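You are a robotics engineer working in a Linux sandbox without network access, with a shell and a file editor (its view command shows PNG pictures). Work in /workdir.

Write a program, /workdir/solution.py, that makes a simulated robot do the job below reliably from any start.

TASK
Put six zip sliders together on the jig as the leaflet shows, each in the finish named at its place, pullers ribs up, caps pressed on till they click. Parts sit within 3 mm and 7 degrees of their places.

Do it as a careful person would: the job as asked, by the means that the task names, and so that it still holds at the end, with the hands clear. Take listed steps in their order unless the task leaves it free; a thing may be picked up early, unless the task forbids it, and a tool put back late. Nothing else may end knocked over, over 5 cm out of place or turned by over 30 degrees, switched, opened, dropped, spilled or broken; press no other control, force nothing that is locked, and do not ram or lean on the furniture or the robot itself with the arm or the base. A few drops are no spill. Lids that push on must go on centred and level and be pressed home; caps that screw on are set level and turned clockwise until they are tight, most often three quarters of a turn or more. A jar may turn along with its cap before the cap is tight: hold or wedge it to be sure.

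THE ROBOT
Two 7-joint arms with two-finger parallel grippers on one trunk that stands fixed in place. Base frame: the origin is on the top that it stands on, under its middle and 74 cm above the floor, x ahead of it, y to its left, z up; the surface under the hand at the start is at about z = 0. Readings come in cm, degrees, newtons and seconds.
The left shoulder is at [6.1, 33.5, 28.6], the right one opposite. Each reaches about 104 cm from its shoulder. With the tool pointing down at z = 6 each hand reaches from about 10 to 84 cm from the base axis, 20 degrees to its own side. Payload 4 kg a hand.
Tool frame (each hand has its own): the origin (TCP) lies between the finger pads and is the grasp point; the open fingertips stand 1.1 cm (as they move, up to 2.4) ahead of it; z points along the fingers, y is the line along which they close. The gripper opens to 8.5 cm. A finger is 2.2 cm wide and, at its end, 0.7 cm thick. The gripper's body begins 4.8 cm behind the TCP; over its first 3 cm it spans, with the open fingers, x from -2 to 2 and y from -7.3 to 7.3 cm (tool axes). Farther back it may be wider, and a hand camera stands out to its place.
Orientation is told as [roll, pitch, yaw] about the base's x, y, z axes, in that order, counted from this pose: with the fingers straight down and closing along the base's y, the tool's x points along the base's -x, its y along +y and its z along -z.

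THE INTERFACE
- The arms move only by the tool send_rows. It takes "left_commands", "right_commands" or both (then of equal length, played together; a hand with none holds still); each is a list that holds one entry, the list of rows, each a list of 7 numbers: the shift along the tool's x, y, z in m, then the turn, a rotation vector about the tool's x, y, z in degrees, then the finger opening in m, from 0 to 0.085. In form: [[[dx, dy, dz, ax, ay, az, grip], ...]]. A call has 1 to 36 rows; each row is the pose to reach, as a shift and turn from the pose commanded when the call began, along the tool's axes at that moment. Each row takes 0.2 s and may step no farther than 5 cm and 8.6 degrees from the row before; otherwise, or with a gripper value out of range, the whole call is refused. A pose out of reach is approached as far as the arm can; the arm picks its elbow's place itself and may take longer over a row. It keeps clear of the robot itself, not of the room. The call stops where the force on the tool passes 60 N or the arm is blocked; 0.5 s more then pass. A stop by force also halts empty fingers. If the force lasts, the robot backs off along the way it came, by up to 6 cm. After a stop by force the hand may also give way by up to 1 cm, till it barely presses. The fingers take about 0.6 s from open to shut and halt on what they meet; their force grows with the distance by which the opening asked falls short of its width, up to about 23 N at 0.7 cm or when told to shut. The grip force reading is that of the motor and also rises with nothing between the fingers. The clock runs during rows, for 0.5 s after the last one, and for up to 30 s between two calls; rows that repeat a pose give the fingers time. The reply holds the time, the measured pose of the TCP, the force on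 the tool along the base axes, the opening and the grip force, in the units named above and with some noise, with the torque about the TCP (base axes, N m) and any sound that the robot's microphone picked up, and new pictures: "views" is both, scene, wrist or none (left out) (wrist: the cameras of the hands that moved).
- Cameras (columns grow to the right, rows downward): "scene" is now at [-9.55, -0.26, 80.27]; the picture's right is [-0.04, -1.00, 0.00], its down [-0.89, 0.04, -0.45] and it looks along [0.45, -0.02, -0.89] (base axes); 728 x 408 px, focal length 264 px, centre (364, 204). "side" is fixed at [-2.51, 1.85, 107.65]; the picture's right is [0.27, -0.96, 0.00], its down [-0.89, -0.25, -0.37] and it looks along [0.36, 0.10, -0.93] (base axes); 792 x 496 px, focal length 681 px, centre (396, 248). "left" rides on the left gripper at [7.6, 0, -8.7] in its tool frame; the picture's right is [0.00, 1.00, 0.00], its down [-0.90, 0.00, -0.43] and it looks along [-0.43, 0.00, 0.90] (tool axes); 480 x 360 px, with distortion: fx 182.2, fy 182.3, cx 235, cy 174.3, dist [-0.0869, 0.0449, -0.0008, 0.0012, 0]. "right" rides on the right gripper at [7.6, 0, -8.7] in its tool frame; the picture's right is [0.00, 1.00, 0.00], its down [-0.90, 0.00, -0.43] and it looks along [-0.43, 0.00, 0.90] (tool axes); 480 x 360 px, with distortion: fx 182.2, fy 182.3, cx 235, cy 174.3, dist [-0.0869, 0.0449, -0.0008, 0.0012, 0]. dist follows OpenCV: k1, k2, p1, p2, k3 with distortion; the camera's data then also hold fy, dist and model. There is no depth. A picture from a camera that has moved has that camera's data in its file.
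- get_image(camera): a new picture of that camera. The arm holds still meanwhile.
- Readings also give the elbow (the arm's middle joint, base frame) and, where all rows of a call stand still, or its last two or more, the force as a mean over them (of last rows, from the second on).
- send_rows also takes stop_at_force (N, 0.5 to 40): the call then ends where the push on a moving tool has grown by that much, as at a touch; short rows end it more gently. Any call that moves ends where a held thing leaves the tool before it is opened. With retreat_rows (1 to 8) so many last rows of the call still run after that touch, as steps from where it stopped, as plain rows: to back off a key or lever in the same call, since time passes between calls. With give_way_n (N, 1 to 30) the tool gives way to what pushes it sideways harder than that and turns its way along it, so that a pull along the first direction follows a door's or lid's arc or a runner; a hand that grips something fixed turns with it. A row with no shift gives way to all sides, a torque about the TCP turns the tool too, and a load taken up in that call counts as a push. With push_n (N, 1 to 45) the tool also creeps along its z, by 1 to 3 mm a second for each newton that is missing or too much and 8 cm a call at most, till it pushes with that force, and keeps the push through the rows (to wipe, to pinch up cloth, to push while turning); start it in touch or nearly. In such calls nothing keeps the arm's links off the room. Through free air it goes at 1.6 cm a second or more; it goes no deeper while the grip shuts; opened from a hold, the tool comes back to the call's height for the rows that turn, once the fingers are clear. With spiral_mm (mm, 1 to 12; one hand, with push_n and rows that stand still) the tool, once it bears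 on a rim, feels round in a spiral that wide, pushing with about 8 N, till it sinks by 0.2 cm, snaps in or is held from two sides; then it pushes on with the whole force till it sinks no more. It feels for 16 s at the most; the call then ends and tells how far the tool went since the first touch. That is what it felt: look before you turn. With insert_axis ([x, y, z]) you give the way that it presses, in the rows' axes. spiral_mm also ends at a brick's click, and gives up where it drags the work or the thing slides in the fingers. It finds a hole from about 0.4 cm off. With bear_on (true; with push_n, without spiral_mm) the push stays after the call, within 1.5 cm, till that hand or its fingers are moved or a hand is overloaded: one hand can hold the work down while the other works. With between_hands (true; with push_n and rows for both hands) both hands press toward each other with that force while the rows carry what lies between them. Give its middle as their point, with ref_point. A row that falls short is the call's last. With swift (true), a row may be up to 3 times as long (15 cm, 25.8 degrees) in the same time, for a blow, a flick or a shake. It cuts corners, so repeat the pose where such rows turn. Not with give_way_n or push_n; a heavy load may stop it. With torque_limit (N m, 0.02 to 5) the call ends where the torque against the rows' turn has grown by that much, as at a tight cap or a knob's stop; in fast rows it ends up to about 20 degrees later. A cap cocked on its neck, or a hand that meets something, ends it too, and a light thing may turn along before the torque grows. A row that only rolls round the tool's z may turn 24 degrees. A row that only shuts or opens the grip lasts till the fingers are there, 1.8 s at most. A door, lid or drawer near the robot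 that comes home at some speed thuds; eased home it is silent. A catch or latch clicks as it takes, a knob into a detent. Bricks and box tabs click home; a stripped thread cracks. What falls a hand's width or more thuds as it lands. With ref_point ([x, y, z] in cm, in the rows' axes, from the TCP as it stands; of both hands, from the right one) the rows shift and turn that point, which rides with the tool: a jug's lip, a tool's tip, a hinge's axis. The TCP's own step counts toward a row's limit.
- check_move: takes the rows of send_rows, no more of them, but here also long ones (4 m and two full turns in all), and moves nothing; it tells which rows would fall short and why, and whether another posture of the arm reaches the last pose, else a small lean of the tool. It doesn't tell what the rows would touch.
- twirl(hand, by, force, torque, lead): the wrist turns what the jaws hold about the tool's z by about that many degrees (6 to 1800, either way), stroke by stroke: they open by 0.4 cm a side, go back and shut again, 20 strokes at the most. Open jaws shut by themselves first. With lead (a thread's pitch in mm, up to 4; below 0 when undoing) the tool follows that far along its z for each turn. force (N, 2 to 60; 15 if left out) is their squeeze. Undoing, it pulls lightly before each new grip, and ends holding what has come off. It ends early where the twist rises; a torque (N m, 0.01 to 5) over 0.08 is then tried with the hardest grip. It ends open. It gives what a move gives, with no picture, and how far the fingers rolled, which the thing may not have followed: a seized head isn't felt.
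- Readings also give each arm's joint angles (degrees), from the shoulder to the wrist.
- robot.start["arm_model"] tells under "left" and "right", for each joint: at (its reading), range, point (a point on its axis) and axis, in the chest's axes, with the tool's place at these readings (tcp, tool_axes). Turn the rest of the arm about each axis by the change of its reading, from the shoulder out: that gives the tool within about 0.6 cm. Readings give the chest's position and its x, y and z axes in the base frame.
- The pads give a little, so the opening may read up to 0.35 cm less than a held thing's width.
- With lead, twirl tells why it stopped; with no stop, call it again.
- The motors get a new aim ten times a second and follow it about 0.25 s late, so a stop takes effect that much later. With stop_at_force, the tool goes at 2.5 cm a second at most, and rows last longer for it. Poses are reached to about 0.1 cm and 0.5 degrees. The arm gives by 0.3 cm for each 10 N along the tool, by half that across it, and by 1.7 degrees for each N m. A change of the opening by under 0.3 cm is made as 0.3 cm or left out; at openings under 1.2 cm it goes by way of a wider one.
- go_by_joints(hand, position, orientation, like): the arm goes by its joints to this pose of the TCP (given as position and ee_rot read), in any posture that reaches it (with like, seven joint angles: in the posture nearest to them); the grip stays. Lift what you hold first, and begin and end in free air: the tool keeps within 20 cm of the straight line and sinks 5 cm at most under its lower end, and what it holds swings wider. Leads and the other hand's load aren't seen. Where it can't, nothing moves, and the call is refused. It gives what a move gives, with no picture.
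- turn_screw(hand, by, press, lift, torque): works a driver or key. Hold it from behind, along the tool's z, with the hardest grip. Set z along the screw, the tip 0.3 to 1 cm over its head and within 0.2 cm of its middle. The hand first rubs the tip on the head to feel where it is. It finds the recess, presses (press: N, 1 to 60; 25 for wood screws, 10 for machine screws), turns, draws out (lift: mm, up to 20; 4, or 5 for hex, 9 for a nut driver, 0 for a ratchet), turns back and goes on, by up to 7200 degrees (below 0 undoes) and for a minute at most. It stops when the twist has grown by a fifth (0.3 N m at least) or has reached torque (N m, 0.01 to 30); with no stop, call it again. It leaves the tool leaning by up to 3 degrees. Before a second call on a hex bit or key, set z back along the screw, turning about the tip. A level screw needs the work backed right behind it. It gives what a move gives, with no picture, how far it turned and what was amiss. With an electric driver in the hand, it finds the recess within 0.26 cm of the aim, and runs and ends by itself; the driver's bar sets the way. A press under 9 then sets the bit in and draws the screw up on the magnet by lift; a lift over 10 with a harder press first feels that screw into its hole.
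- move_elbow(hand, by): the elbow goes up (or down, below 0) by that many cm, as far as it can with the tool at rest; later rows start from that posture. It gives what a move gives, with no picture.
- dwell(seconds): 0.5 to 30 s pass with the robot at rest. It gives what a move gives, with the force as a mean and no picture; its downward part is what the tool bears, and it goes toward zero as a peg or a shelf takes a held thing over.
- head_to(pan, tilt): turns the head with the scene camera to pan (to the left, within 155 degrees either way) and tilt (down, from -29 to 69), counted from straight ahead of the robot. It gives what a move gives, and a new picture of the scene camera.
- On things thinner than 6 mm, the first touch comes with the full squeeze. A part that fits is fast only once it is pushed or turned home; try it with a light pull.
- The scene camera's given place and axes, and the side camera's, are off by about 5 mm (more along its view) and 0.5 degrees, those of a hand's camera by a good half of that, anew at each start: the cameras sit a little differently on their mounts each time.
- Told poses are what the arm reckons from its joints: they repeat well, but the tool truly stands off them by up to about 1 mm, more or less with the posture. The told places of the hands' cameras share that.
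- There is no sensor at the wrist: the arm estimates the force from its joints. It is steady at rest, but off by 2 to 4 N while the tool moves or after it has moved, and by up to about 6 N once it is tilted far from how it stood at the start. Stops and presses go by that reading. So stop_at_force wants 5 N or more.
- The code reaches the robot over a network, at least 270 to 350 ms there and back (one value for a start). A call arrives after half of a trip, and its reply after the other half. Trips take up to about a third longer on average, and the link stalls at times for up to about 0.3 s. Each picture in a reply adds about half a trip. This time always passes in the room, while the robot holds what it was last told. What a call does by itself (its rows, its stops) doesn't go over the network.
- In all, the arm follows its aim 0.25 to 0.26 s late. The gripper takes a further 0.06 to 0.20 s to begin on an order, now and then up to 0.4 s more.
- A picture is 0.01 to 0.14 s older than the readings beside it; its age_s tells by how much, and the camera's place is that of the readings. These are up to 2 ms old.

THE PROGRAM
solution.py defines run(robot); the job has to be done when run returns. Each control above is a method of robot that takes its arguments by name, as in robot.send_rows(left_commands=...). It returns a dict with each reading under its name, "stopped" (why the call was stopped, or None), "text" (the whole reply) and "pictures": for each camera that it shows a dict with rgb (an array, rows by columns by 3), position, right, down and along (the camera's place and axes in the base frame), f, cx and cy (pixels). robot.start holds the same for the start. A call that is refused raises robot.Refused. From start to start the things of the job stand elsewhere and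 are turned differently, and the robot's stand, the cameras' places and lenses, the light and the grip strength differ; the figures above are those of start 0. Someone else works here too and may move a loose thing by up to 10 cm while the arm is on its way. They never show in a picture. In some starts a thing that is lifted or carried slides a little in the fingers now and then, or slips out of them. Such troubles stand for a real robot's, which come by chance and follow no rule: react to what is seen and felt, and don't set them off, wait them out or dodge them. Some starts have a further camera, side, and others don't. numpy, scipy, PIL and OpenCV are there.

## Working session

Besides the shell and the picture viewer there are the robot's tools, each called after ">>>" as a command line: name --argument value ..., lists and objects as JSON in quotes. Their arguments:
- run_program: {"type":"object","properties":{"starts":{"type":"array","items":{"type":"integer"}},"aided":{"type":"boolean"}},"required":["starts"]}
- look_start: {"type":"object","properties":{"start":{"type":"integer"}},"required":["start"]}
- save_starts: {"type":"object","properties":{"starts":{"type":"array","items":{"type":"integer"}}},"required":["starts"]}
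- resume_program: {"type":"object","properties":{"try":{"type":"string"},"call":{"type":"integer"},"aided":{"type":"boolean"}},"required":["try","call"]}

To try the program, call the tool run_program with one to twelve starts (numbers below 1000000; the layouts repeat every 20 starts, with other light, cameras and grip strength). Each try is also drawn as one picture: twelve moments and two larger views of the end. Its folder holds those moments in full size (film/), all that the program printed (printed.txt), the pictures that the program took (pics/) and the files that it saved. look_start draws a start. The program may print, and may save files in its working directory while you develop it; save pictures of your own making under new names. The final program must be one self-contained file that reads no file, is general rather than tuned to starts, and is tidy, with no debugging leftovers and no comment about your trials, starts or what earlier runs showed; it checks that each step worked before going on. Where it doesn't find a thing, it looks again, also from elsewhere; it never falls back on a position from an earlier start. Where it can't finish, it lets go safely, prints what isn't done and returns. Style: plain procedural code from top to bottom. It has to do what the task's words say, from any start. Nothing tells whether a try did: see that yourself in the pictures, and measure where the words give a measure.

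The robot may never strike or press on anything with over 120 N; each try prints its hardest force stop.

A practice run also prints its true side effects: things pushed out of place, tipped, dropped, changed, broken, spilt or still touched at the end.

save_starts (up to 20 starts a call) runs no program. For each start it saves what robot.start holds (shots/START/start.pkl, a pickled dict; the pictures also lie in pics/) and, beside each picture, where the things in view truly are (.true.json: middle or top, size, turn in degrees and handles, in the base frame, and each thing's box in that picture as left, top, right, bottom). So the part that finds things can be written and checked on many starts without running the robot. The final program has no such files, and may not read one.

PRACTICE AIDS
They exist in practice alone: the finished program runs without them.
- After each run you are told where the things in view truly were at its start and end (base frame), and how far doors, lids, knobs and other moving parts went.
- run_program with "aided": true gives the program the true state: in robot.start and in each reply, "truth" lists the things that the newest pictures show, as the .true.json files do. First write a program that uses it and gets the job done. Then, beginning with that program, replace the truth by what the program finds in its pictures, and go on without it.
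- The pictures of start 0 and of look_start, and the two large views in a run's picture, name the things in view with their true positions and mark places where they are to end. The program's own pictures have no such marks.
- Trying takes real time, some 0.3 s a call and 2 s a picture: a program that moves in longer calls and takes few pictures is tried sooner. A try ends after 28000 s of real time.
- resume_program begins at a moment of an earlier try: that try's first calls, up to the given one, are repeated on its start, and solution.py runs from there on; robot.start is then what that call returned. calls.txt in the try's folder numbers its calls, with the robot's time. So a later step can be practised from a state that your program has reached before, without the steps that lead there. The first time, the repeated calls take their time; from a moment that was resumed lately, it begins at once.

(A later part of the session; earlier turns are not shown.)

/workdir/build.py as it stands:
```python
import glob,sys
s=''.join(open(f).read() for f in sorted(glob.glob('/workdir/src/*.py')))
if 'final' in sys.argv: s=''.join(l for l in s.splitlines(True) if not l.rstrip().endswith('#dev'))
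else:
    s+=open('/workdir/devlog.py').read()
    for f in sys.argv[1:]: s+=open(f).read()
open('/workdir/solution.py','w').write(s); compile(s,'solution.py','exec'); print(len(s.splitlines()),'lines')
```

```bash
cd /workdir; cat mkres.py; awk '/^PLAN t1266/{p=1} /^PLAN t1900/{p=0} p' runs/028_start129/printed.txt | grep -v "press 0.[79]\|press 1.2\|check\|holder" | cut -c1-190 | head -90
```

```text
"""mkres.py RUN CALL [extra.py...] : builds solution.py that goes on from a saved state"""
import sys,base64,zlib,subprocess
from dv import *
job,L=load_state(sys.argv[1],call=int(sys.argv[2]))
d={k:v for k,v in vars(job).items() if k not in('now','rest','ground')}
d['lens']={h:SimpleNamespace(pose=v.pose,focal=v.focal,centre=v.centre,free=v.free) for h,v in job.lens.items()}
open('/tmp/res.py','w').write('''

import base64, zlib
def begin(robot):
    job = SimpleNamespace(**pickle.loads(zlib.decompress(base64.b64decode(%r))))
    job.robot, job.now = robot, robot.start
    upgrade(job)
    note_supports(job)
    return job
def upgrade(job): pass
def get_bearings(job): return []
_take_stock = take_stock
def take_stock(job, views, doubts=()):
    if views: _take_stock(job, views, doubts)
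'''%base64.b64encode(zlib.compress(pickle.dumps(d))))
subprocess.run(['python','build.py','/tmp/res.py']+sys.argv[3:])
PLAN t1266 c469 2 silver cap [22.27, 4.0, 2.29] y1 t0 left w0.9 o2.5 cost 0.4 lean 0 FIT
  seat p196 body [-0.16, 0.12, 0.0] [0.0, -0.0, -0.2] s4.9 [0.82, 0.64, 0.41] T[s [-0.14, -0.14, 0.0] y-1 t0]
  seat p196 puller [-0.14, 0.07, 0.0] [-1.7, 0.7, 0.4] s10.7 [0.69, 0.72, 0.61] T[s [-0.12, -0.05, 0.06] y-1 t0]
  shut c476 [22.27, 4.0, 4.52] F [1.2, -0.2, 1.4] w 0.92 
  set (0, 0) 0.49 c482 [25.81, 1.37, 6.12] F [-0.6, 1.6, 11.2] w 0.92 
  set (0.2, 0) 0.52 c486 [26.02, 1.38, 6.15] F [0.4, 1.2, 10.3] w 0.92 
  set (-0.2, 0) 0.54 c490 [25.62, 1.42, 6.17] F [-0.7, 1.2, 11.3] w 0.92 
  set (0, 0.15) 0.53 c494 [25.83, 1.56, 6.16] F [-0.4, 0.7, 12.1] w 0.92 
  set (0, -0.15) 0.20 c498 [25.79, 1.3, 5.83] F [0.2, 0.4, 5.5] w 0.92 
  press 0.30: 0.21 c503 [25.81, 1.48, 6.42] F [-0.9, 1.7, 13.1] w 0.0 
  press 1.50: 0.13 c507 [25.82, 1.52, 6.34] F [-4.3, 9.0, 41.7] w 0.0 
  seat p200 cap [-0.04, 0.0, 0.28] [-0.5, -2.0, -3.5] s1.4 [0.49, 0.27, 0.43] 
  unpressed p200 [25.8, 1.3] silver cap [25.74, 1.45, 3.68] y-4 t2 flat s1.4 tr0.8 [0.49, 0.27, 0.43] [0.1, 0.4] 
PLAN t1343 c511 2 silver cap [25.74, 1.45, 3.68] y-4 t2 left w0.9 o2.5 cost 10.0 lean 2 stop [22.21, -15.47, 2.34] y0 t0
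  shut c515 [25.66, 1.41, 5.9] F [1.9, -1.1, 0.9] w 0.92 
  put down c518 [22.29, -15.53, 4.62] F [0.9, -1.7, 3.2] w 0.92 
  again p204 [22.3, -15.5] silver cap [22.24, -15.41, 2.29] y180 t0 flat s3.8 tr2.1 [0.58, 0.7, 0.62] [0.2, 0.3] 
PLAN t1372 c523 2 silver puller [28.52, 1.45, 3.14] y-1 t2 left w1.7 o3.3 cost 12.6 lean 16 stop [39.68, 1.16, 2.31] y0 t12
  shut c527 [28.92, 1.45, 5.4] F [1.1, -1.5, 1.1] w 1.72 
  put down c530 [39.58, 1.14, 4.63] F [0.8, -0.6, 0.6] w 1.72 
  again p208 [39.7, 1.1] silver puller [39.65, 1.23, 1.91] y-1 t0 flat s12.2 tr2.8 [0.69, 0.67, 0.75] [0.2, 0.4, 'ribs', 3.2] T[s [-0.05, -0.13, -0.01] y-1 t0]
PLAN t1400 c535 2 silver puller [39.65, 1.23, 1.91] y-1 t0 left w1.7 o3.3 cost 6.8 lean 15 FIT
  seat p211 body [-0.17, 0.02, -0.0] [0.0, 0.0, -1.7] s6.7 [0.69, 0.55, 0.51] T[s [-0.08, -0.12, 0.0] y-2 t0]
  shut c542 [39.49, 1.21, 4.18] F [0.5, -2.0, 1.0] w 1.68 
  laid c546 [28.41, 1.37, 5.45] F [-1.0, -1.2, 1.4] w 1.68 
  seat p215 puller [-0.04, 0.02, 0.0] [1.2, 0.5, 0.1] s9.9 [0.62, 0.64, 0.66] T[s [-0.07, -0.03, 0.06] y0 t0]
  seat p215 body [-0.09, 0.09, 0.0] [0.0, 0.0, -1.9] s4.7 [0.71, 0.46, 0.66] T[s [-0.09, -0.12, 0.0] y-2 t0]
PLAN t1438 c551 2 silver cap [22.24, -15.41, 2.29] y180 t0 left w0.9 o2.5 cost 1.5 lean 0 FIT
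  shut c556 [22.18, -15.38, 4.47] F [1.0, -1.2, -0.9] w 0.92 
  set (0, 0) 0.11 c563 [25.81, 1.38, 5.69] F [1.6, -2.4, 1.5] w 0.92 
  press 0.30: 0.12 c568 [25.81, 1.46, 6.33] F [-0.5, 0.3, 13.0] w 0.0 
  !! call 569 ['heard: snap']
PLAN t1480 c570 3 black cap [14.91, -30.54, 0.4] y100 t90 right w2.1 o2.7 cost 57.2 lean 40 stop [22.19, -4.27, 2.41] y120 t100
PLAN t1480 c570 4 silver cap [30.92, -26.19, 1.28] y104 t0 right w0.9 o2.5 cost 1.9 lean 0 FIT
  seat p219 body [-0.01, -0.06, -0.0] [0.0, 0.0, -0.3] s4.7 [0.67, 0.42, 0.63] T[s [0.03, 0.03, 0.0] y1 t0]
  seat p219 puller [-0.05, 0.04, 0.01] [-1.2, 0.9, -2.9] s9.7 [0.69, 0.7, 0.62] T[s [-0.04, 0.04, 0.06] y-2 t0]
  shut c578 [30.94, -26.21, 3.47] F [2.7, 1.1, 1.0] w 0.92 
  set (0, 0) 0.22 c584 [25.79, -9.88, 5.81] F [0.6, -1.2, 3.9] w 0.92 
  press 0.30: 0.19 c589 [25.85, -9.88, 6.4] F [-1.6, -1.4, 16.0] w 0.0 
  press 1.50: 0.12 c593 [25.88, -9.81, 6.33] F [-4.9, -5.3, 45.8] w 0.0 
  seat p223 cap [0.04, 0.07, 0.28] [-0.3, -1.5, -2.9] s0.9 [0.3, 0.27, 0.47] T[s [-0.06, -0.04, 0.02] y0 t5]
  unpressed p223 [25.8, -9.9] None
  seat p223 cap [0.04, 0.07, 0.28] [-0.3, -1.5, -2.9] s0.9 [0.3, 0.27, 0.47] T[s [-0.06, -0.04, 0.02] y0 t5]
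PLAN t1543 c597 4 silver cap [25.86, -9.86, 3.68] y-3 t2 right w0.9 o2.5 cost 9.7 lean 2 stop [22.2, -9.87, 2.34] y0 t0
  shut c601 [25.86, -9.9, 5.89] F [2.1, -0.2, 1.8] w 0.92 
  put down c604 [22.16, -9.84, 4.58] F [1.3, 0.1, 0.5] w 0.92 
  again p227 [22.1, -9.8] silver cap [22.1, -9.88, 2.29] y179 t0 flat s3.5 tr1.9 [0.55, 0.68, 0.61] [0.1, 0.4] T[s [-0.0, -0.02, 0.01] y0 t0]
PLAN t1571 c609 4 silver cap [22.1, -9.88, 2.29] y179 t0 right w0.9 o2.5 cost 2.0 lean 0 FIT
  seat p230 body [-0.02, -0.05, -0.0] [0.0, 0.0, -1.4] s4.8 [0.69, 0.39, 0.68] T[s [0.03, -0.01, 0.0] y-1 t0]
  seat p230 puller [-0.12, 0.01, -0.0] [-1.4, 1.2, -3.0] s10.1 [0.71, 0.7, 0.64] T[s [0.02, 0.05, 0.06] y-2 t0]
  shut c617 [22.11, -9.89, 4.56] F [-0.1, -0.8, -0.3] w 0.92 
  set (0, 0) 0.19 c624 [25.86, -9.95, 5.86] F [1.0, 0.8, 6.6] w 0.92 
  press 0.30: 0.18 c629 [25.85, -9.8, 6.39] F [-1.9, -1.2, 15.0] w 0.0 
  press 1.50: 0.12 c633 [25.86, -9.75, 6.33] F [-3.9, -5.8, 44.6] w 0.0 
  seat p234 cap [-0.01, -0.03, 0.21] [-1.0, -0.2, -2.1] s1.1 [0.27, 0.26, 0.56] T[s [-0.01, 0.01, 0.09] y-180 t5]
  unpressed p234 [25.9, -10.0] None
  seat p234 cap [-0.01, -0.03, 0.21] [-1.0, -0.2, -2.1] s1.1 [0.27, 0.26, 0.56] T[s [-0.01, 0.01, 0.09] y-180 t5]
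PLAN t1635 c637 4 silver cap [25.81, -9.91, 3.61] y-3 t1 right w2.1 o3.7 cost 10.7 lean 0 stop [22.16, 9.73, 2.34] y0 t0
  shut c641 [25.84, -9.87, 5.86] F [1.3, -0.5, 2.5] w 2.12 
  put down c644 [22.22, 9.68, 4.68] F [0.9, 0.5, 1.9] w 2.12 
  again p238 [22.2, 9.7] silver cap [22.25, 9.67, 2.3] y-0 t0 flat s3.3 tr1.8 [0.51, 0.58, 0.56] [0.1, 0.3] T[s [-0.05, 0.03, -0.0] y-180 t0]
PLAN t1667 c649 4 silver puller [28.58, -9.85, 3.14] y-3 t2 left w1.7 o3.3 cost 12.7 lean 16 stop [39.7, -9.24, 2.31] y0 t12
  shut c655 [29.08, -9.83, 5.49] F [0.5, -2.0, 0.5] w 1.72 
  put down c658 [39.56, -9.28, 4.64] F [1.1, -1.9, -0.1] w 1.72 
  again p242 [39.6, -9.3] silver puller [39.73, -9.19, 1.91] y1 t0 flat s12.5 tr2.9 [0.67, 0.69, 0.76] [0.2, 0.4, 'ribs', 4.1] T[s [-0.03, -0.11, -0.01] y1 t0]
PLAN t1702 c663 4 silver puller [39.73, -9.19, 1.91] y1 t0 left w1.7 o3.3 cost 6.9 lean 15 FIT
  seat p245 body [-0.05, -0.06, -0.0] [-0.0, -0.0, 0.2] s6.7 [0.67, 0.58, 0.53] T[s [-0.03, -0.09, 0.0] y0 t0]
  shut c671 [40.19, -9.22, 4.08] F [-1.0, -1.5, -0.1] w 1.68 
  laid c675 [29.21, -9.8, 5.47] F [1.0, -2.6, 1.0] w 1.68 
  seat p249 puller [0.08, -0.05, -0.0] [-1.8, 1.0, -2.1] s10.0 [0.65, 0.71, 0.61] T[s [-0.13, 0.02, 0.06] y-2 t0]
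  seat p249 body [-0.02, -0.05, -0.0] [-0.0, -0.0, 0.3] s4.9 [0.8, 0.79, 0.42] T[s [-0.12, -0.03, 0.0] y0 t0]
PLAN t1746 c680 4 silver cap [22.25, 9.67, 2.3] y-0 t0 right w0.9 o2.5 cost 0.5 lean 0 FIT
  seat p252 body [-0.03, -0.06, -0.0] [-0.0, -0.0, 0.4] s5.2 [0.72, 0.53, 0.68] T[s [0.04, 0.02, 0.0] y0 t0]
  seat p252 puller [-0.02, 0.0, -0.0] [-0.7, 0.8, -2.6] s9.8 [0.7, 0.68, 0.65] T[s [0.03, 0.07, 0.06] y-2 t0]
  shut c688 [22.26, 9.69, 4.51] F [1.0, 0.8, 2.3] w 0.92 
  set (0, 0) 0.25 c694 [25.85, -9.9, 5.86] F [2.4, -0.8, 5.2] w 0.92 
  press 0.30: 0.22 c699 [25.87, -9.91, 6.43] F [-1.9, -0.9, 14.8] w 0.0 
  press 1.50: 0.14 c703 [25.87, -9.82, 6.35] F [-5.8, -4.2, 45.0] w 0.0 
  seat p256 cap [0.28, 0.14, 0.66] [-0.5, -1.5, -2.6] s1.1 [0.37, 0.51, 0.4] T[s [-0.29, -0.12, -0.36] y-180 t6]
  unpressed p256 [25.8, -10.0] silver cap [26.09, -9.78, 4.06] y-2 t2 flat s1.1 tr0.6 [0.37, 0.51, 0.4] [0.1, 0.5] T[s [-0.29, -0.12, -0.36] y-180 t6]
PLAN t1807 c707 4 silver cap [26.09, -9.78, 4.06] y-2 t2 right w0.9 o2.5 cost 6.7 lean 2 stop [22.2, -9.87, 2.34] y0 t0
  shut c711 [26.12, -9.67, 6.43] F [0.5, -0.8, 4.3] w 0.0 
  seat p260 cap [0.04, 0.04, 0.27] [-0.9, -1.0, -2.4] s1.4 [0.5, 0.21, 0.33] T[s [0.05, -0.03, 0.03] y-180 t6]
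  again p260 [26.1, -9.8] silver cap [25.85, -9.87, 3.67] y-2 t1 flat s1.4 tr0.7 [0.5, 0.21, 0.33] [0.1, 0.6] T[s [0.05, -0.03, 0.03] y-180 t6]
PLAN t1830 c716 4 silver cap [25.85, -9.87, 3.67] y-2 t1 right w2.1 o3.7 cost 10.8 lean 1 stop [22.19, -7.07, 2.34] y0 t0
  shut c720 [25.81, -9.92, 6.04] F [1.4, 1.4, 2.1] w 2.12 
  put down c723 [22.19, -7.08, 4.8] F [2.2, 0.1, 4.5] w 2.12 
  again p264 [22.2, -7.0] silver cap [22.21, -7.0, 2.3] y1 t0 flat s3.4 tr1.9 [0.51, 0.66, 0.59] [0.1, 0.4] T[s [-0.01, 0.0, -0.0] y-178 t0]
PLAN t1861 c728 4 silver cap [22.21, -7.0, 2.3] y1 t0 right w0.9 o2.5 cost 0.3 lean 0 FIT
  seat p267 body [-0.04, -0.06, -0.0] [-0.0, -0.0, 0.6] s4.5 [0.58, 0.85, 0.55] T[s [-0.02, 0.01, 0.0] y0 t0]
```

```bash
cd /workdir; ls; wc -l src/*.py; cat src/h_work.py
```

```text
__pycache__
arm.pkl
bench
bench.pkl
bench2.pkl
bm0.py
bm1.py
bm2.py
bm3.py
bm4.py
bm5.py
bm6.py
bm7.py
bp0.py
bp1.py
build.py
cal_body.py
cal_jig.py
cal_post.py
cal_pul.py
caplies0.pkl
caplies1.pkl
dev.py
dev2.py
devlog.py
dv.py
e0.py
e1.py
e10.py
e11.py
e12.py
e13.py
e14.py
e2.py
e3.py
e4.py
e5.py
e6.py
e7.py
e8.py
e9.py
ed.py
geo.py
ident.pkl
jigfit.pkl
jigs.pkl
labels.pkl
lib0.py
lv.py
m1.py
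m2.py
mkb.py
mkres.py
mont.py
mounts.pkl
oddp.pkl
partpos.pkl
pics
ribs.pkl
runs
shots
solution.py
src
src_v1
src_v2
src_v3
src_v4
src_v5
start0
stress.py
stress2.py
t1.py
t10.py
t11.py
t12.py
t13.py
t14.py
t15.py
t16.py
t17.py
t18.py
t19.py
t2.py
t20.py
t21.py
t22.py
t23.py
t24.py
t25.py
t26.py
t27.py
t28.py
t29.py
t3.py
t30.py
t31.py
t32.py
t33.py
t34.py
t35.py
t36.py
t37.py
t38.py
t39.py
t4.py
t40.py
t41.py
t42.py
t43.py
t44.py
t5.py
t50.py
t51.py
t52.py
t53.py
t54.py
t55.py
t6.py
t7.py
t8.py
t9.py
truth.py
v
x1.py
x2.py
  177 src/a_head.py
  146 src/b_see.py
   74 src/c_find.py
  332 src/d_parts.py
  264 src/e_move.py
  105 src/f_stock.py
  241 src/g_plan.py
  348 src/h_work.py
   96 src/z_run.py
 1783 total


# ---------------------------------------------------------------- taking, carrying and setting down

CARRY_GAP, CARRY_HEIGHT = 1.1, 3.15
TRIES_IN_A_ROW, MOST_TRIES = 8, 40
PECKS = ((0, 0), (0.2, 0), (-0.2, 0), (0, 0.15), (0, -0.15), (0.42, 0), (-0.42, 0))


def holds(job, plan):
    return plan.least < width(job, plan.hand) < plan.width + 0.35


def held_pose(job, hand):
    return tool_pose(job, hand) @ np.linalg.inv(job.held.grip)


def lower(job, hand, goal, force=10):
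    """Brings a hand the last stretch to a pose, with a halt on the way that corrects its aim."""
    return (move(job, hand, [goal @ frame((0, 0, -0.9))], hold=1, stop_at_force=force)
            and move(job, hand, [goal], hold=1, step=0.5, stop_at_force=force))


def let_go(job, hand, opening):
    """Opens the fingers and draws them away."""
    if job.held is not None:
        job.held.pose = held_pose(job, hand)
    move(job, hand, opening=opening, hold=3, touching=True)
    job.held = None
    move(job, hand, [job.aim[hand] @ frame((0, 0, -2.5))], step=1.0)


def take(job, part, plan):
    """Shuts a hand on a part, after a last look at it; gives False if it doesn't hold it."""
    hand, shape, middle, job.fresh = plan.hand, SHAPES[part.kind], middle_of(part), None
    view = photograph(job, hand, plan.pose @ frame((0, 0, -3.5)), plan.opening)
    check = fit(shape, part.pose, [view], (0.3, 0.3, 0.02, 0.001, 0.001, 5), cover(job, middle, part))
    moved = np.abs(apply(check.pose, shape.points) - apply(part.pose, shape.points)).max()
    print("  check", round(moved, 2), np.round(check.shares, 2))  #dev
    if (moved > 0.3 or check.shares[0] < 0.37) and not part.confirmed:
        part.confirmed = look_again(job, part, hand) and apart(middle_of(part), middle) < 0.3
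        return False
    part.confirmed = False
    if lower(job, hand, plan.pose):
        if plan.pinch:
            move(job, hand, [shifted(plan.pose, z=-0.45)], step=0.2, touching=True)
        move(job, hand, opening=0.0, hold=4, touching=True)
        x, _, z = undo(plan.pose, tool_pose(job, hand)[:3, 3])
        part.grip = plan.grip @ frame((x, 0, z))
        log_state(job, hand, "shut", part)  #dev
        if holds(job, plan):
            job.held = part
            return True
    part.failures, part.misses = part.failures + 1, part.misses + 1
    job.failed_grips.append(plan.pose)
    let_go(job, hand, plan.opening)
    look_again(job, part, hand)
    return False


def ways_across(job, start, end):
    """Lists of stops between two points: first those that keep off the holders and are short."""
    (_, first, _), (_, last, _) = undo(job.jig, [start, end])
    stops = [(LANE_X, last), (LANE_X, first), (RACK_X, last)] + [(x, y) for x in (LANE_X, 9.0) for y in (-19.5, 19.5)]
    stops = [apply(job.jig, (x, y, start[2] - PLATE_TOP)) for x, y in stops]

    def cost(way):
        corners = [start, *way, (end[0], end[1], start[2])]
        x, y, _ = undo(job.jig, np.vstack([along_line(np.array(a), np.array(b), 0.5) for a, b in zip(corners, corners[1:])])).T
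        return len(x) + 10 * ((x > -4.6) & (x < 8) & (np.abs(y) < 17)).sum()

    return sorted((way for count in range(4) for way in permutations(stops, count)), key=cost)


def skim(job, plan, goal):
    """Poses that take the held part to above a goal, low and over level ground, where a slip does least harm."""
    hand, part, at = plan.hand, job.held, job.aim[plan.hand]
    middle = undo(part.grip, SHAPES[part.kind].middle)
    start, end = apply(at, middle), apply(goal, middle)
    points = np.vstack([undo(part.grip, SHAPES[part.kind].points[::3]), finger_points(plan.width + 0.35, plan.width)])
    height = np.maximum(cv2.dilate(obstacles(job, part).wide, np.ones((5, 5))) + CARRY_GAP, CARRY_HEIGHT)
    need = min(0.8, *room(job, hand, np.array([at, goal]))) - 0.3
    for way in ways_across(job, start, end)[:25]:
        for turning_leg in np.argsort(-np.linalg.norm(np.diff([start, *way, end], axis=0), axis=1)):
            axes = [(at if leg < turning_leg else goal)[:3, :3] for leg in range(len(way))]
            poses = np.array([at] + path(job, hand, [frame(stop - turned @ middle, turned) for stop, turned in zip(way, axes)] + [goal], 1.8))
            poses[:, 2, 3] = ndimage.maximum_filter1d(poses[:, 2, 3] - headroom(job, height, poses, points), 5)
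            if room(job, hand, poses).min() > need:
                return [poses[0], *poses, poses[-1]]
    return route(job, hand, goal)[:-1]


def still_held(job, plan, way=()):
    """Whether the hand still holds its part; if not, the part is looked for, a little way back along the hand's path."""
    part, at = job.held, tool_pose(job, plan.hand)
    if holds(job, plan):
        return True
    if len(way):
        at = way[max(np.argmin([np.linalg.norm(pose - at) for pose in way]) - 2, 0)]
    let_go(job, plan.hand, plan.opening)
    lose(job, part, apply(at, undo(part.grip, SHAPES[part.kind].middle)))
    return False


def put_down(job, plan, pose):
    """Lowers the held part the last stretch to a pose of the hand, lets go and looks at how it lies."""
    part = job.held
    move(job, plan.hand, [pose], hold=1, step=0.5, stop_at_force=8)
    log_state(job, plan.hand, "put down", part)  #dev
    let_go(job, plan.hand, plan.width + 1.0)
    part.regrip = False
    look_again(job, part, plan.hand)


def carry(job, plan, goal):
    """Carries the held part to a pose of the hand; gives False if it was lost on the way, or had to be put back."""
    hand, way = plan.hand, []
    arrived = move(job, hand, [shifted(job.aim[hand], z=0.8)], step=0.4, touching=True, stop_at_force=14)
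    if arrived and holds(job, plan):
        way = skim(job, plan, goal) + [goal]
        arrived = move(job, hand, way, hold=1)
        if not arrived and holds(job, plan):
            travel(job, hand, shifted(plan.pose, z=0.9))
    if not still_held(job, plan, way):
        return False
    if not arrived:
        job.held.failures += 1
        job.failed_grips.append(plan.pose)
        put_down(job, plan, plan.pose)
    return arrived


# ---------------------------------------------------------------- assembling

def off_seat(place, part):
    """How far a part is from its seat: along the holder, across it, upward, and in degrees."""
    seat = seat_of(place, part.kind)
    ends = np.array([(0.0, 0, 0)] if part.kind == "cap" else [(-1.5, 0, 0), (1.5, 0, 0)])
    x, y, z = np.abs(undo(seat, apply(part.pose, SHAPES[part.kind].middle + ends)) - SHAPES[part.kind].middle - ends).max(0)
    turned = angle_between(part.pose[:3, 0], seat[:3, 0])
    return np.array([x, y, z, max(min(turned, 180 - turned) if part.kind == "cap" else turned, angle_between(part.pose[:3, 2], seat[:3, 2]))])


def sits_well(place, part, leeway=0.0):
    """Whether a body or a puller lies at its seat, truly enough for the next part to go on."""
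    limits = np.array((0.17, 0.17, 0.1, 4) if part.kind == "body" else (0.15, 0.14, 0.23, 4.2))
    return (off_seat(place, part) < limits + np.array((1, 1, 1, 25)) * min(leeway + 0.03 * part.failures, 0.11)).all()


def seat_part(job, place, part):
    part.seated, place.parts[part.kind] = True, part
    note_supports(job)


def unseat_part(job, place, kind):
    part = place.parts.pop(kind)
    part.seated, part.failures = False, part.failures + 1
    note_supports(job)


def measure_place(job, place):
    """Measures a holder and the parts on it in the latest views; a part that has left its seat counts as loose again."""
    views, offset = job.look.views, float(np.clip(place.y, HOLDER_YS[-2], HOLDER_YS[1]))
    found = fit(HOLDERS, job.jig @ frame((0, offset, 0)), views, (0.3, 0.3, 0.001, 0.001, 0.001, 0.001), cover(job, place.holder[:3, 3]))
    place.holder, place.hand = found.pose @ frame((0, place.y - offset, 0)), job.look.hand
    print("  holder", np.round(undo(job.jig, place.holder[:3, 3]) - (0, place.y, 0), 2), np.round(found.shares, 2))  #dev
    well = True
    for kind, part in list(place.parts.items()):
        if well:
            found = fit_at_seat(job, place, kind, views, part)
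            part.pose = found.pose
            well = np.mean(found.shares) > 0.3 and sits_well(place, part, 0.07)
        if not well:
            unseat_part(job, place, kind)
    return well


def slide_body(job, part, plan, place):
    """Slides the held body along the plate onto its holder's tongue, up to the stop."""
    hand, way = plan.hand, place.holder[:3, 0]
    home = seat_of(place, "body") @ part.grip
    home[2, 3] = job.aim[hand][2, 3] - 0.08
    left = (home[:3, 3] - job.aim[hand][:3, 3]) @ way
    move(job, hand, [shifted(home, *(-way * left))], hold=1, step=0.4, touching=True)
    log_state(job, hand, "lined up", part)  #dev
    move(job, hand, [shifted(home, *(way * 0.22))], hold=2, step=0.4, touching=True, stop_at_force=16)
    short = (home[:3, 3] - tool_pose(job, hand)[:3, 3]) @ way
    log_state(job, hand, "slid short %.2f" % short, part)  #dev
    back = left - short if short > 0.5 else 0.0
    move(job, hand, [shifted(tool_pose(job, hand), *(-way * back))], hold=1, step=0.4, touching=True)
    let_go(job, hand, 3.0)
    return True


def lay_puller(job, part, plan, place):
    """Lays the held puller with its crossbar between the body's lugs and its tail in the holder's cradle."""
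    hand, seat = plan.hand, seat_of(place, "puller")
    if not carry(job, plan, shifted(seat, z=1.3) @ part.grip):
        return False
    goal = shifted(seat @ part.grip, z=0.04)
    move(job, hand, [shifted(goal, z=0.7)], hold=1, step=0.5)
    if not still_held(job, plan):
        return False
    move(job, hand, [goal], hold=1, step=0.3, touching=True, stop_at_force=8)
    log_state(job, hand, "laid", part)  #dev
    let_go(job, hand, 2.8)
    return True


def set_cap(job, part, plan, place):
    """Sets the held cap over the body's lugs, feeling about till it sinks over them; else stands it before the holder."""
    hand, seat = plan.hand, seat_of(place, "cap")
    before = seat @ frame((LANE_X - SEAT["cap"][0], 0, 0)) @ part.grip
    if not carry(job, plan, shifted(before, z=0.3)):
        return False
    move(job, hand, [shifted(before, z=1.0), shifted(seat @ part.grip, z=1.0)], step=1.0)
    for x, y in PECKS:
        goal = seat @ frame((x, y, 0)) @ part.grip
        move(job, hand, [shifted(goal, z=0.75)], hold=1)
        if not still_held(job, plan):
            return False
        move(job, hand, [shifted(goal, z=0.7)], hold=1)
        move(job, hand, [shifted(goal, z=0.05)], hold=2, step=0.2, touching=True)
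        log_state(job, hand, "set %s %.2f" % ((x, y), tool_pose(job, hand)[2, 3] - goal[2, 3]), part)  #dev
        if tool_pose(job, hand)[2, 3] - goal[2, 3] < 0.475:
            move(job, hand, [shifted(tool_pose(job, hand), z=0.03)], touching=True)
            let_go(job, hand, 2.2)
            return True
        move(job, hand, [shifted(goal, z=1.0)], touching=True)
    cap_failed(job, part, place)
    move(job, hand, [shifted(before, z=1.0), shifted(before, z=-0.2)], step=1.0)
    if still_held(job, plan):
        put_down(job, plan, shifted(before, z=0.04 - SEAT["cap"][2]))
    return False


def cap_failed(job, part, place):
    """Has the place measured anew; after every second failure its puller, which may be in the way, is laid anew too."""
    part.failures, place.hand, place.cap_failures = part.failures + 1, None, place.cap_failures + 1
    if place.cap_failures % 2 == 0:
        place.parts["puller"].regrip = True
        unseat_part(job, place, "puller")


def press_cap(job, part, place, hand):
    """Presses a cap that stands at its seat with the shut fingertips, ever harder, till it clicks and is down."""
    tops = np.array([seat_of(place, "cap") @ hand_at((0, 0, 0.83 + tip_depth(0.0)), yaw) for yaw in (0, 180)])
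    near = tops[:, :3, 0] @ job.aim[hand][:3, 0] > 0
    top = tops[np.argmin(strain(job, hand, tops) - 50 * near)]
    if apart(job.aim[hand][:3, 3], top[:3, 3]) > 1.5:
        travel(job, hand, shifted(top, z=2.5))
    move(job, hand, [shifted(top, z=1.5)], opening=0.0, hold=4)
    for depth in (0.3, 0.7, 0.95, 1.2, 1.5):
        moved = move(job, hand, [shifted(top, z=-depth)], hold=2, step=0.3, touching=True)
        height = tool_pose(job, hand)[2, 3] - top[2, 3]
        log_state(job, hand, "press %.2f: %.2f" % (depth, height), None)  #dev
        if (job.clicked and height < 0.05) or not moved or not -0.2 < height < 0.47:
            break
    move(job, hand, [shifted(top, z=2.5)], step=1.0)
    if abs(height) < 0.2 and (job.clicked or (depth == 1.5 and height < 0.08)):
        part.pose = seat_of(place, "cap")
        seat_part(job, place, part)
        return
    views = look_at(job, place.holder[:3, 3] + (-1, 0, 0), hand)
    found = identify(job, middle_of(part), views, ["cap"], part)
    log_found(job, "unpressed", middle_of(part), found)  #dev
    felt = height > -0.1
    if found or felt:
        update(job, part, found or fit_at_seat(job, place, "cap", views, part))
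    part.regrip, part.confirmed = True, felt
    cap_failed(job, part, place)
    if not (found or felt):
        lose(job, part, middle_of(part))


def fit_on(job, part, plan, place):
    """Takes a part, fits it at its place and checks the outcome."""
    hand = plan.hand
    if part.kind != "body" and place.hand != hand:
        look_at(job, seat_of(place, "body")[:3, 3], hand)
    if (part.kind == "body" or place.hand != hand) and not measure_place(job, place):
        return
    if not take(job, part, plan) or not {"body": slide_body, "puller": lay_puller, "cap": set_cap}[part.kind](job, part, plan, place):
        return
    if part.kind == "cap":
        press_cap(job, part, place, hand)
        return
    views = look_at(job, place.holder[:3, 3] + (-1, 0, 0), hand)
    found = fit_at_seat(job, place, part.kind, views, part)
    part.pose, part.flat, part.hand = found.pose, found.flat, hand
    if np.mean(found.shares) > 0.36 and measure_place(job, place) and sits_well(place, part):
        seat_part(job, place, part)
        return
    part.failures, place.hand = part.failures + 1, None
    part.regrip = part.failures % 2 == 0
    look_again(job, part, hand, views)


def on_the_plate(job, part):
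    x, y, _ = undo(job.jig, middle_of(part))
    return PLATE[0] < x < PLATE[1] + 1 and abs(y) < PLATE[3]


def in_the_way(place, kind, part):
    """Whether a loose part lies where the hand and its load pass to fit a part of this kind."""
    x, y, _ = undo(place.holder, apply(part.pose, SHAPES[part.kind].points)).T
    return ((x > (-7.8 if kind == "body" else -3.4)) & (x < 4) & (np.abs(y) < (1.2 if kind == "cap" else 2.2))).any()


def work_on(job, place, kind):
    """Does the next thing that it takes to get a part of the right finish onto its place."""
    loose = [part for part in job.parts if not part.seated]
    plans = [(plan_grip(job, part, place), part) for part in loose if part.kind == kind and part.finish == place.finish]
    if not plans:
        take_stock(job, survey(job))
        place.tries[kind] += 5
        return
    plan, part = min(plans, key=lambda pair: (pair[0].cost if pair[0] else 200) + 4 * pair[1].failures - 30 * on_the_plate(job, pair[1])
                     + apart(middle_of(pair[1]), place.holder[:3, 3]) / 8)
    blockers = [other for other in loose if other is not part and other.misses < 5 and in_the_way(place, kind, other)]
    if blockers:
        part, farthest = blockers[0], max(job.places, key=lambda other: abs(other.y - place.y))
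        plan = plan_grip(job, part, farthest, may_fit=False)
    log_plan(job, part, plan, place)  #dev
    may_stay = not blockers and not part.regrip and job.fresh is part and part.ribs != "down"
    if part.kind == "puller" and part.ribs is None and part.pose[2, 2] > 0.9:
        look_for_ribs(job, part)
    elif may_stay and kind != "cap" and sits_well(place, part):
        seat_part(job, place, part)
    elif may_stay and kind == "cap" and (off_seat(place, part) < (0.2, 0.2, 0.7, 20)).all():
        press_cap(job, part, place, part.hand)
    elif place.tries[kind] == 1 and (plan is None or plan.cost > 20):
        place.tries[kind] += TRIES_IN_A_ROW
    elif part.misses > 2 and part.trust < 1.15 and not part.confirmed:
        job.false.append(middle_of(part))
        lose(job, part, middle_of(part))
    elif kind == "body" and not blockers and job.fresh is not part and sits_well(place, part, 0.11):
        look_again(job, part)
    elif plan is None:
        part.failures, part.misses, place.tries[kind] = part.failures + 1, part.misses + 1, place.tries[kind] + 3
        look_again(job, part)
    elif plan.stop is not None:
        if take(job, part, plan) and carry(job, plan, shifted(plan.stop, z=0.9)):
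            put_down(job, plan, plan.stop)
    elif kind == "body" and (job.fresh is not part or part.hand != plan.hand):
        look_again(job, part, plan.hand)
    else:
        fit_on(job, part, plan, place)
```

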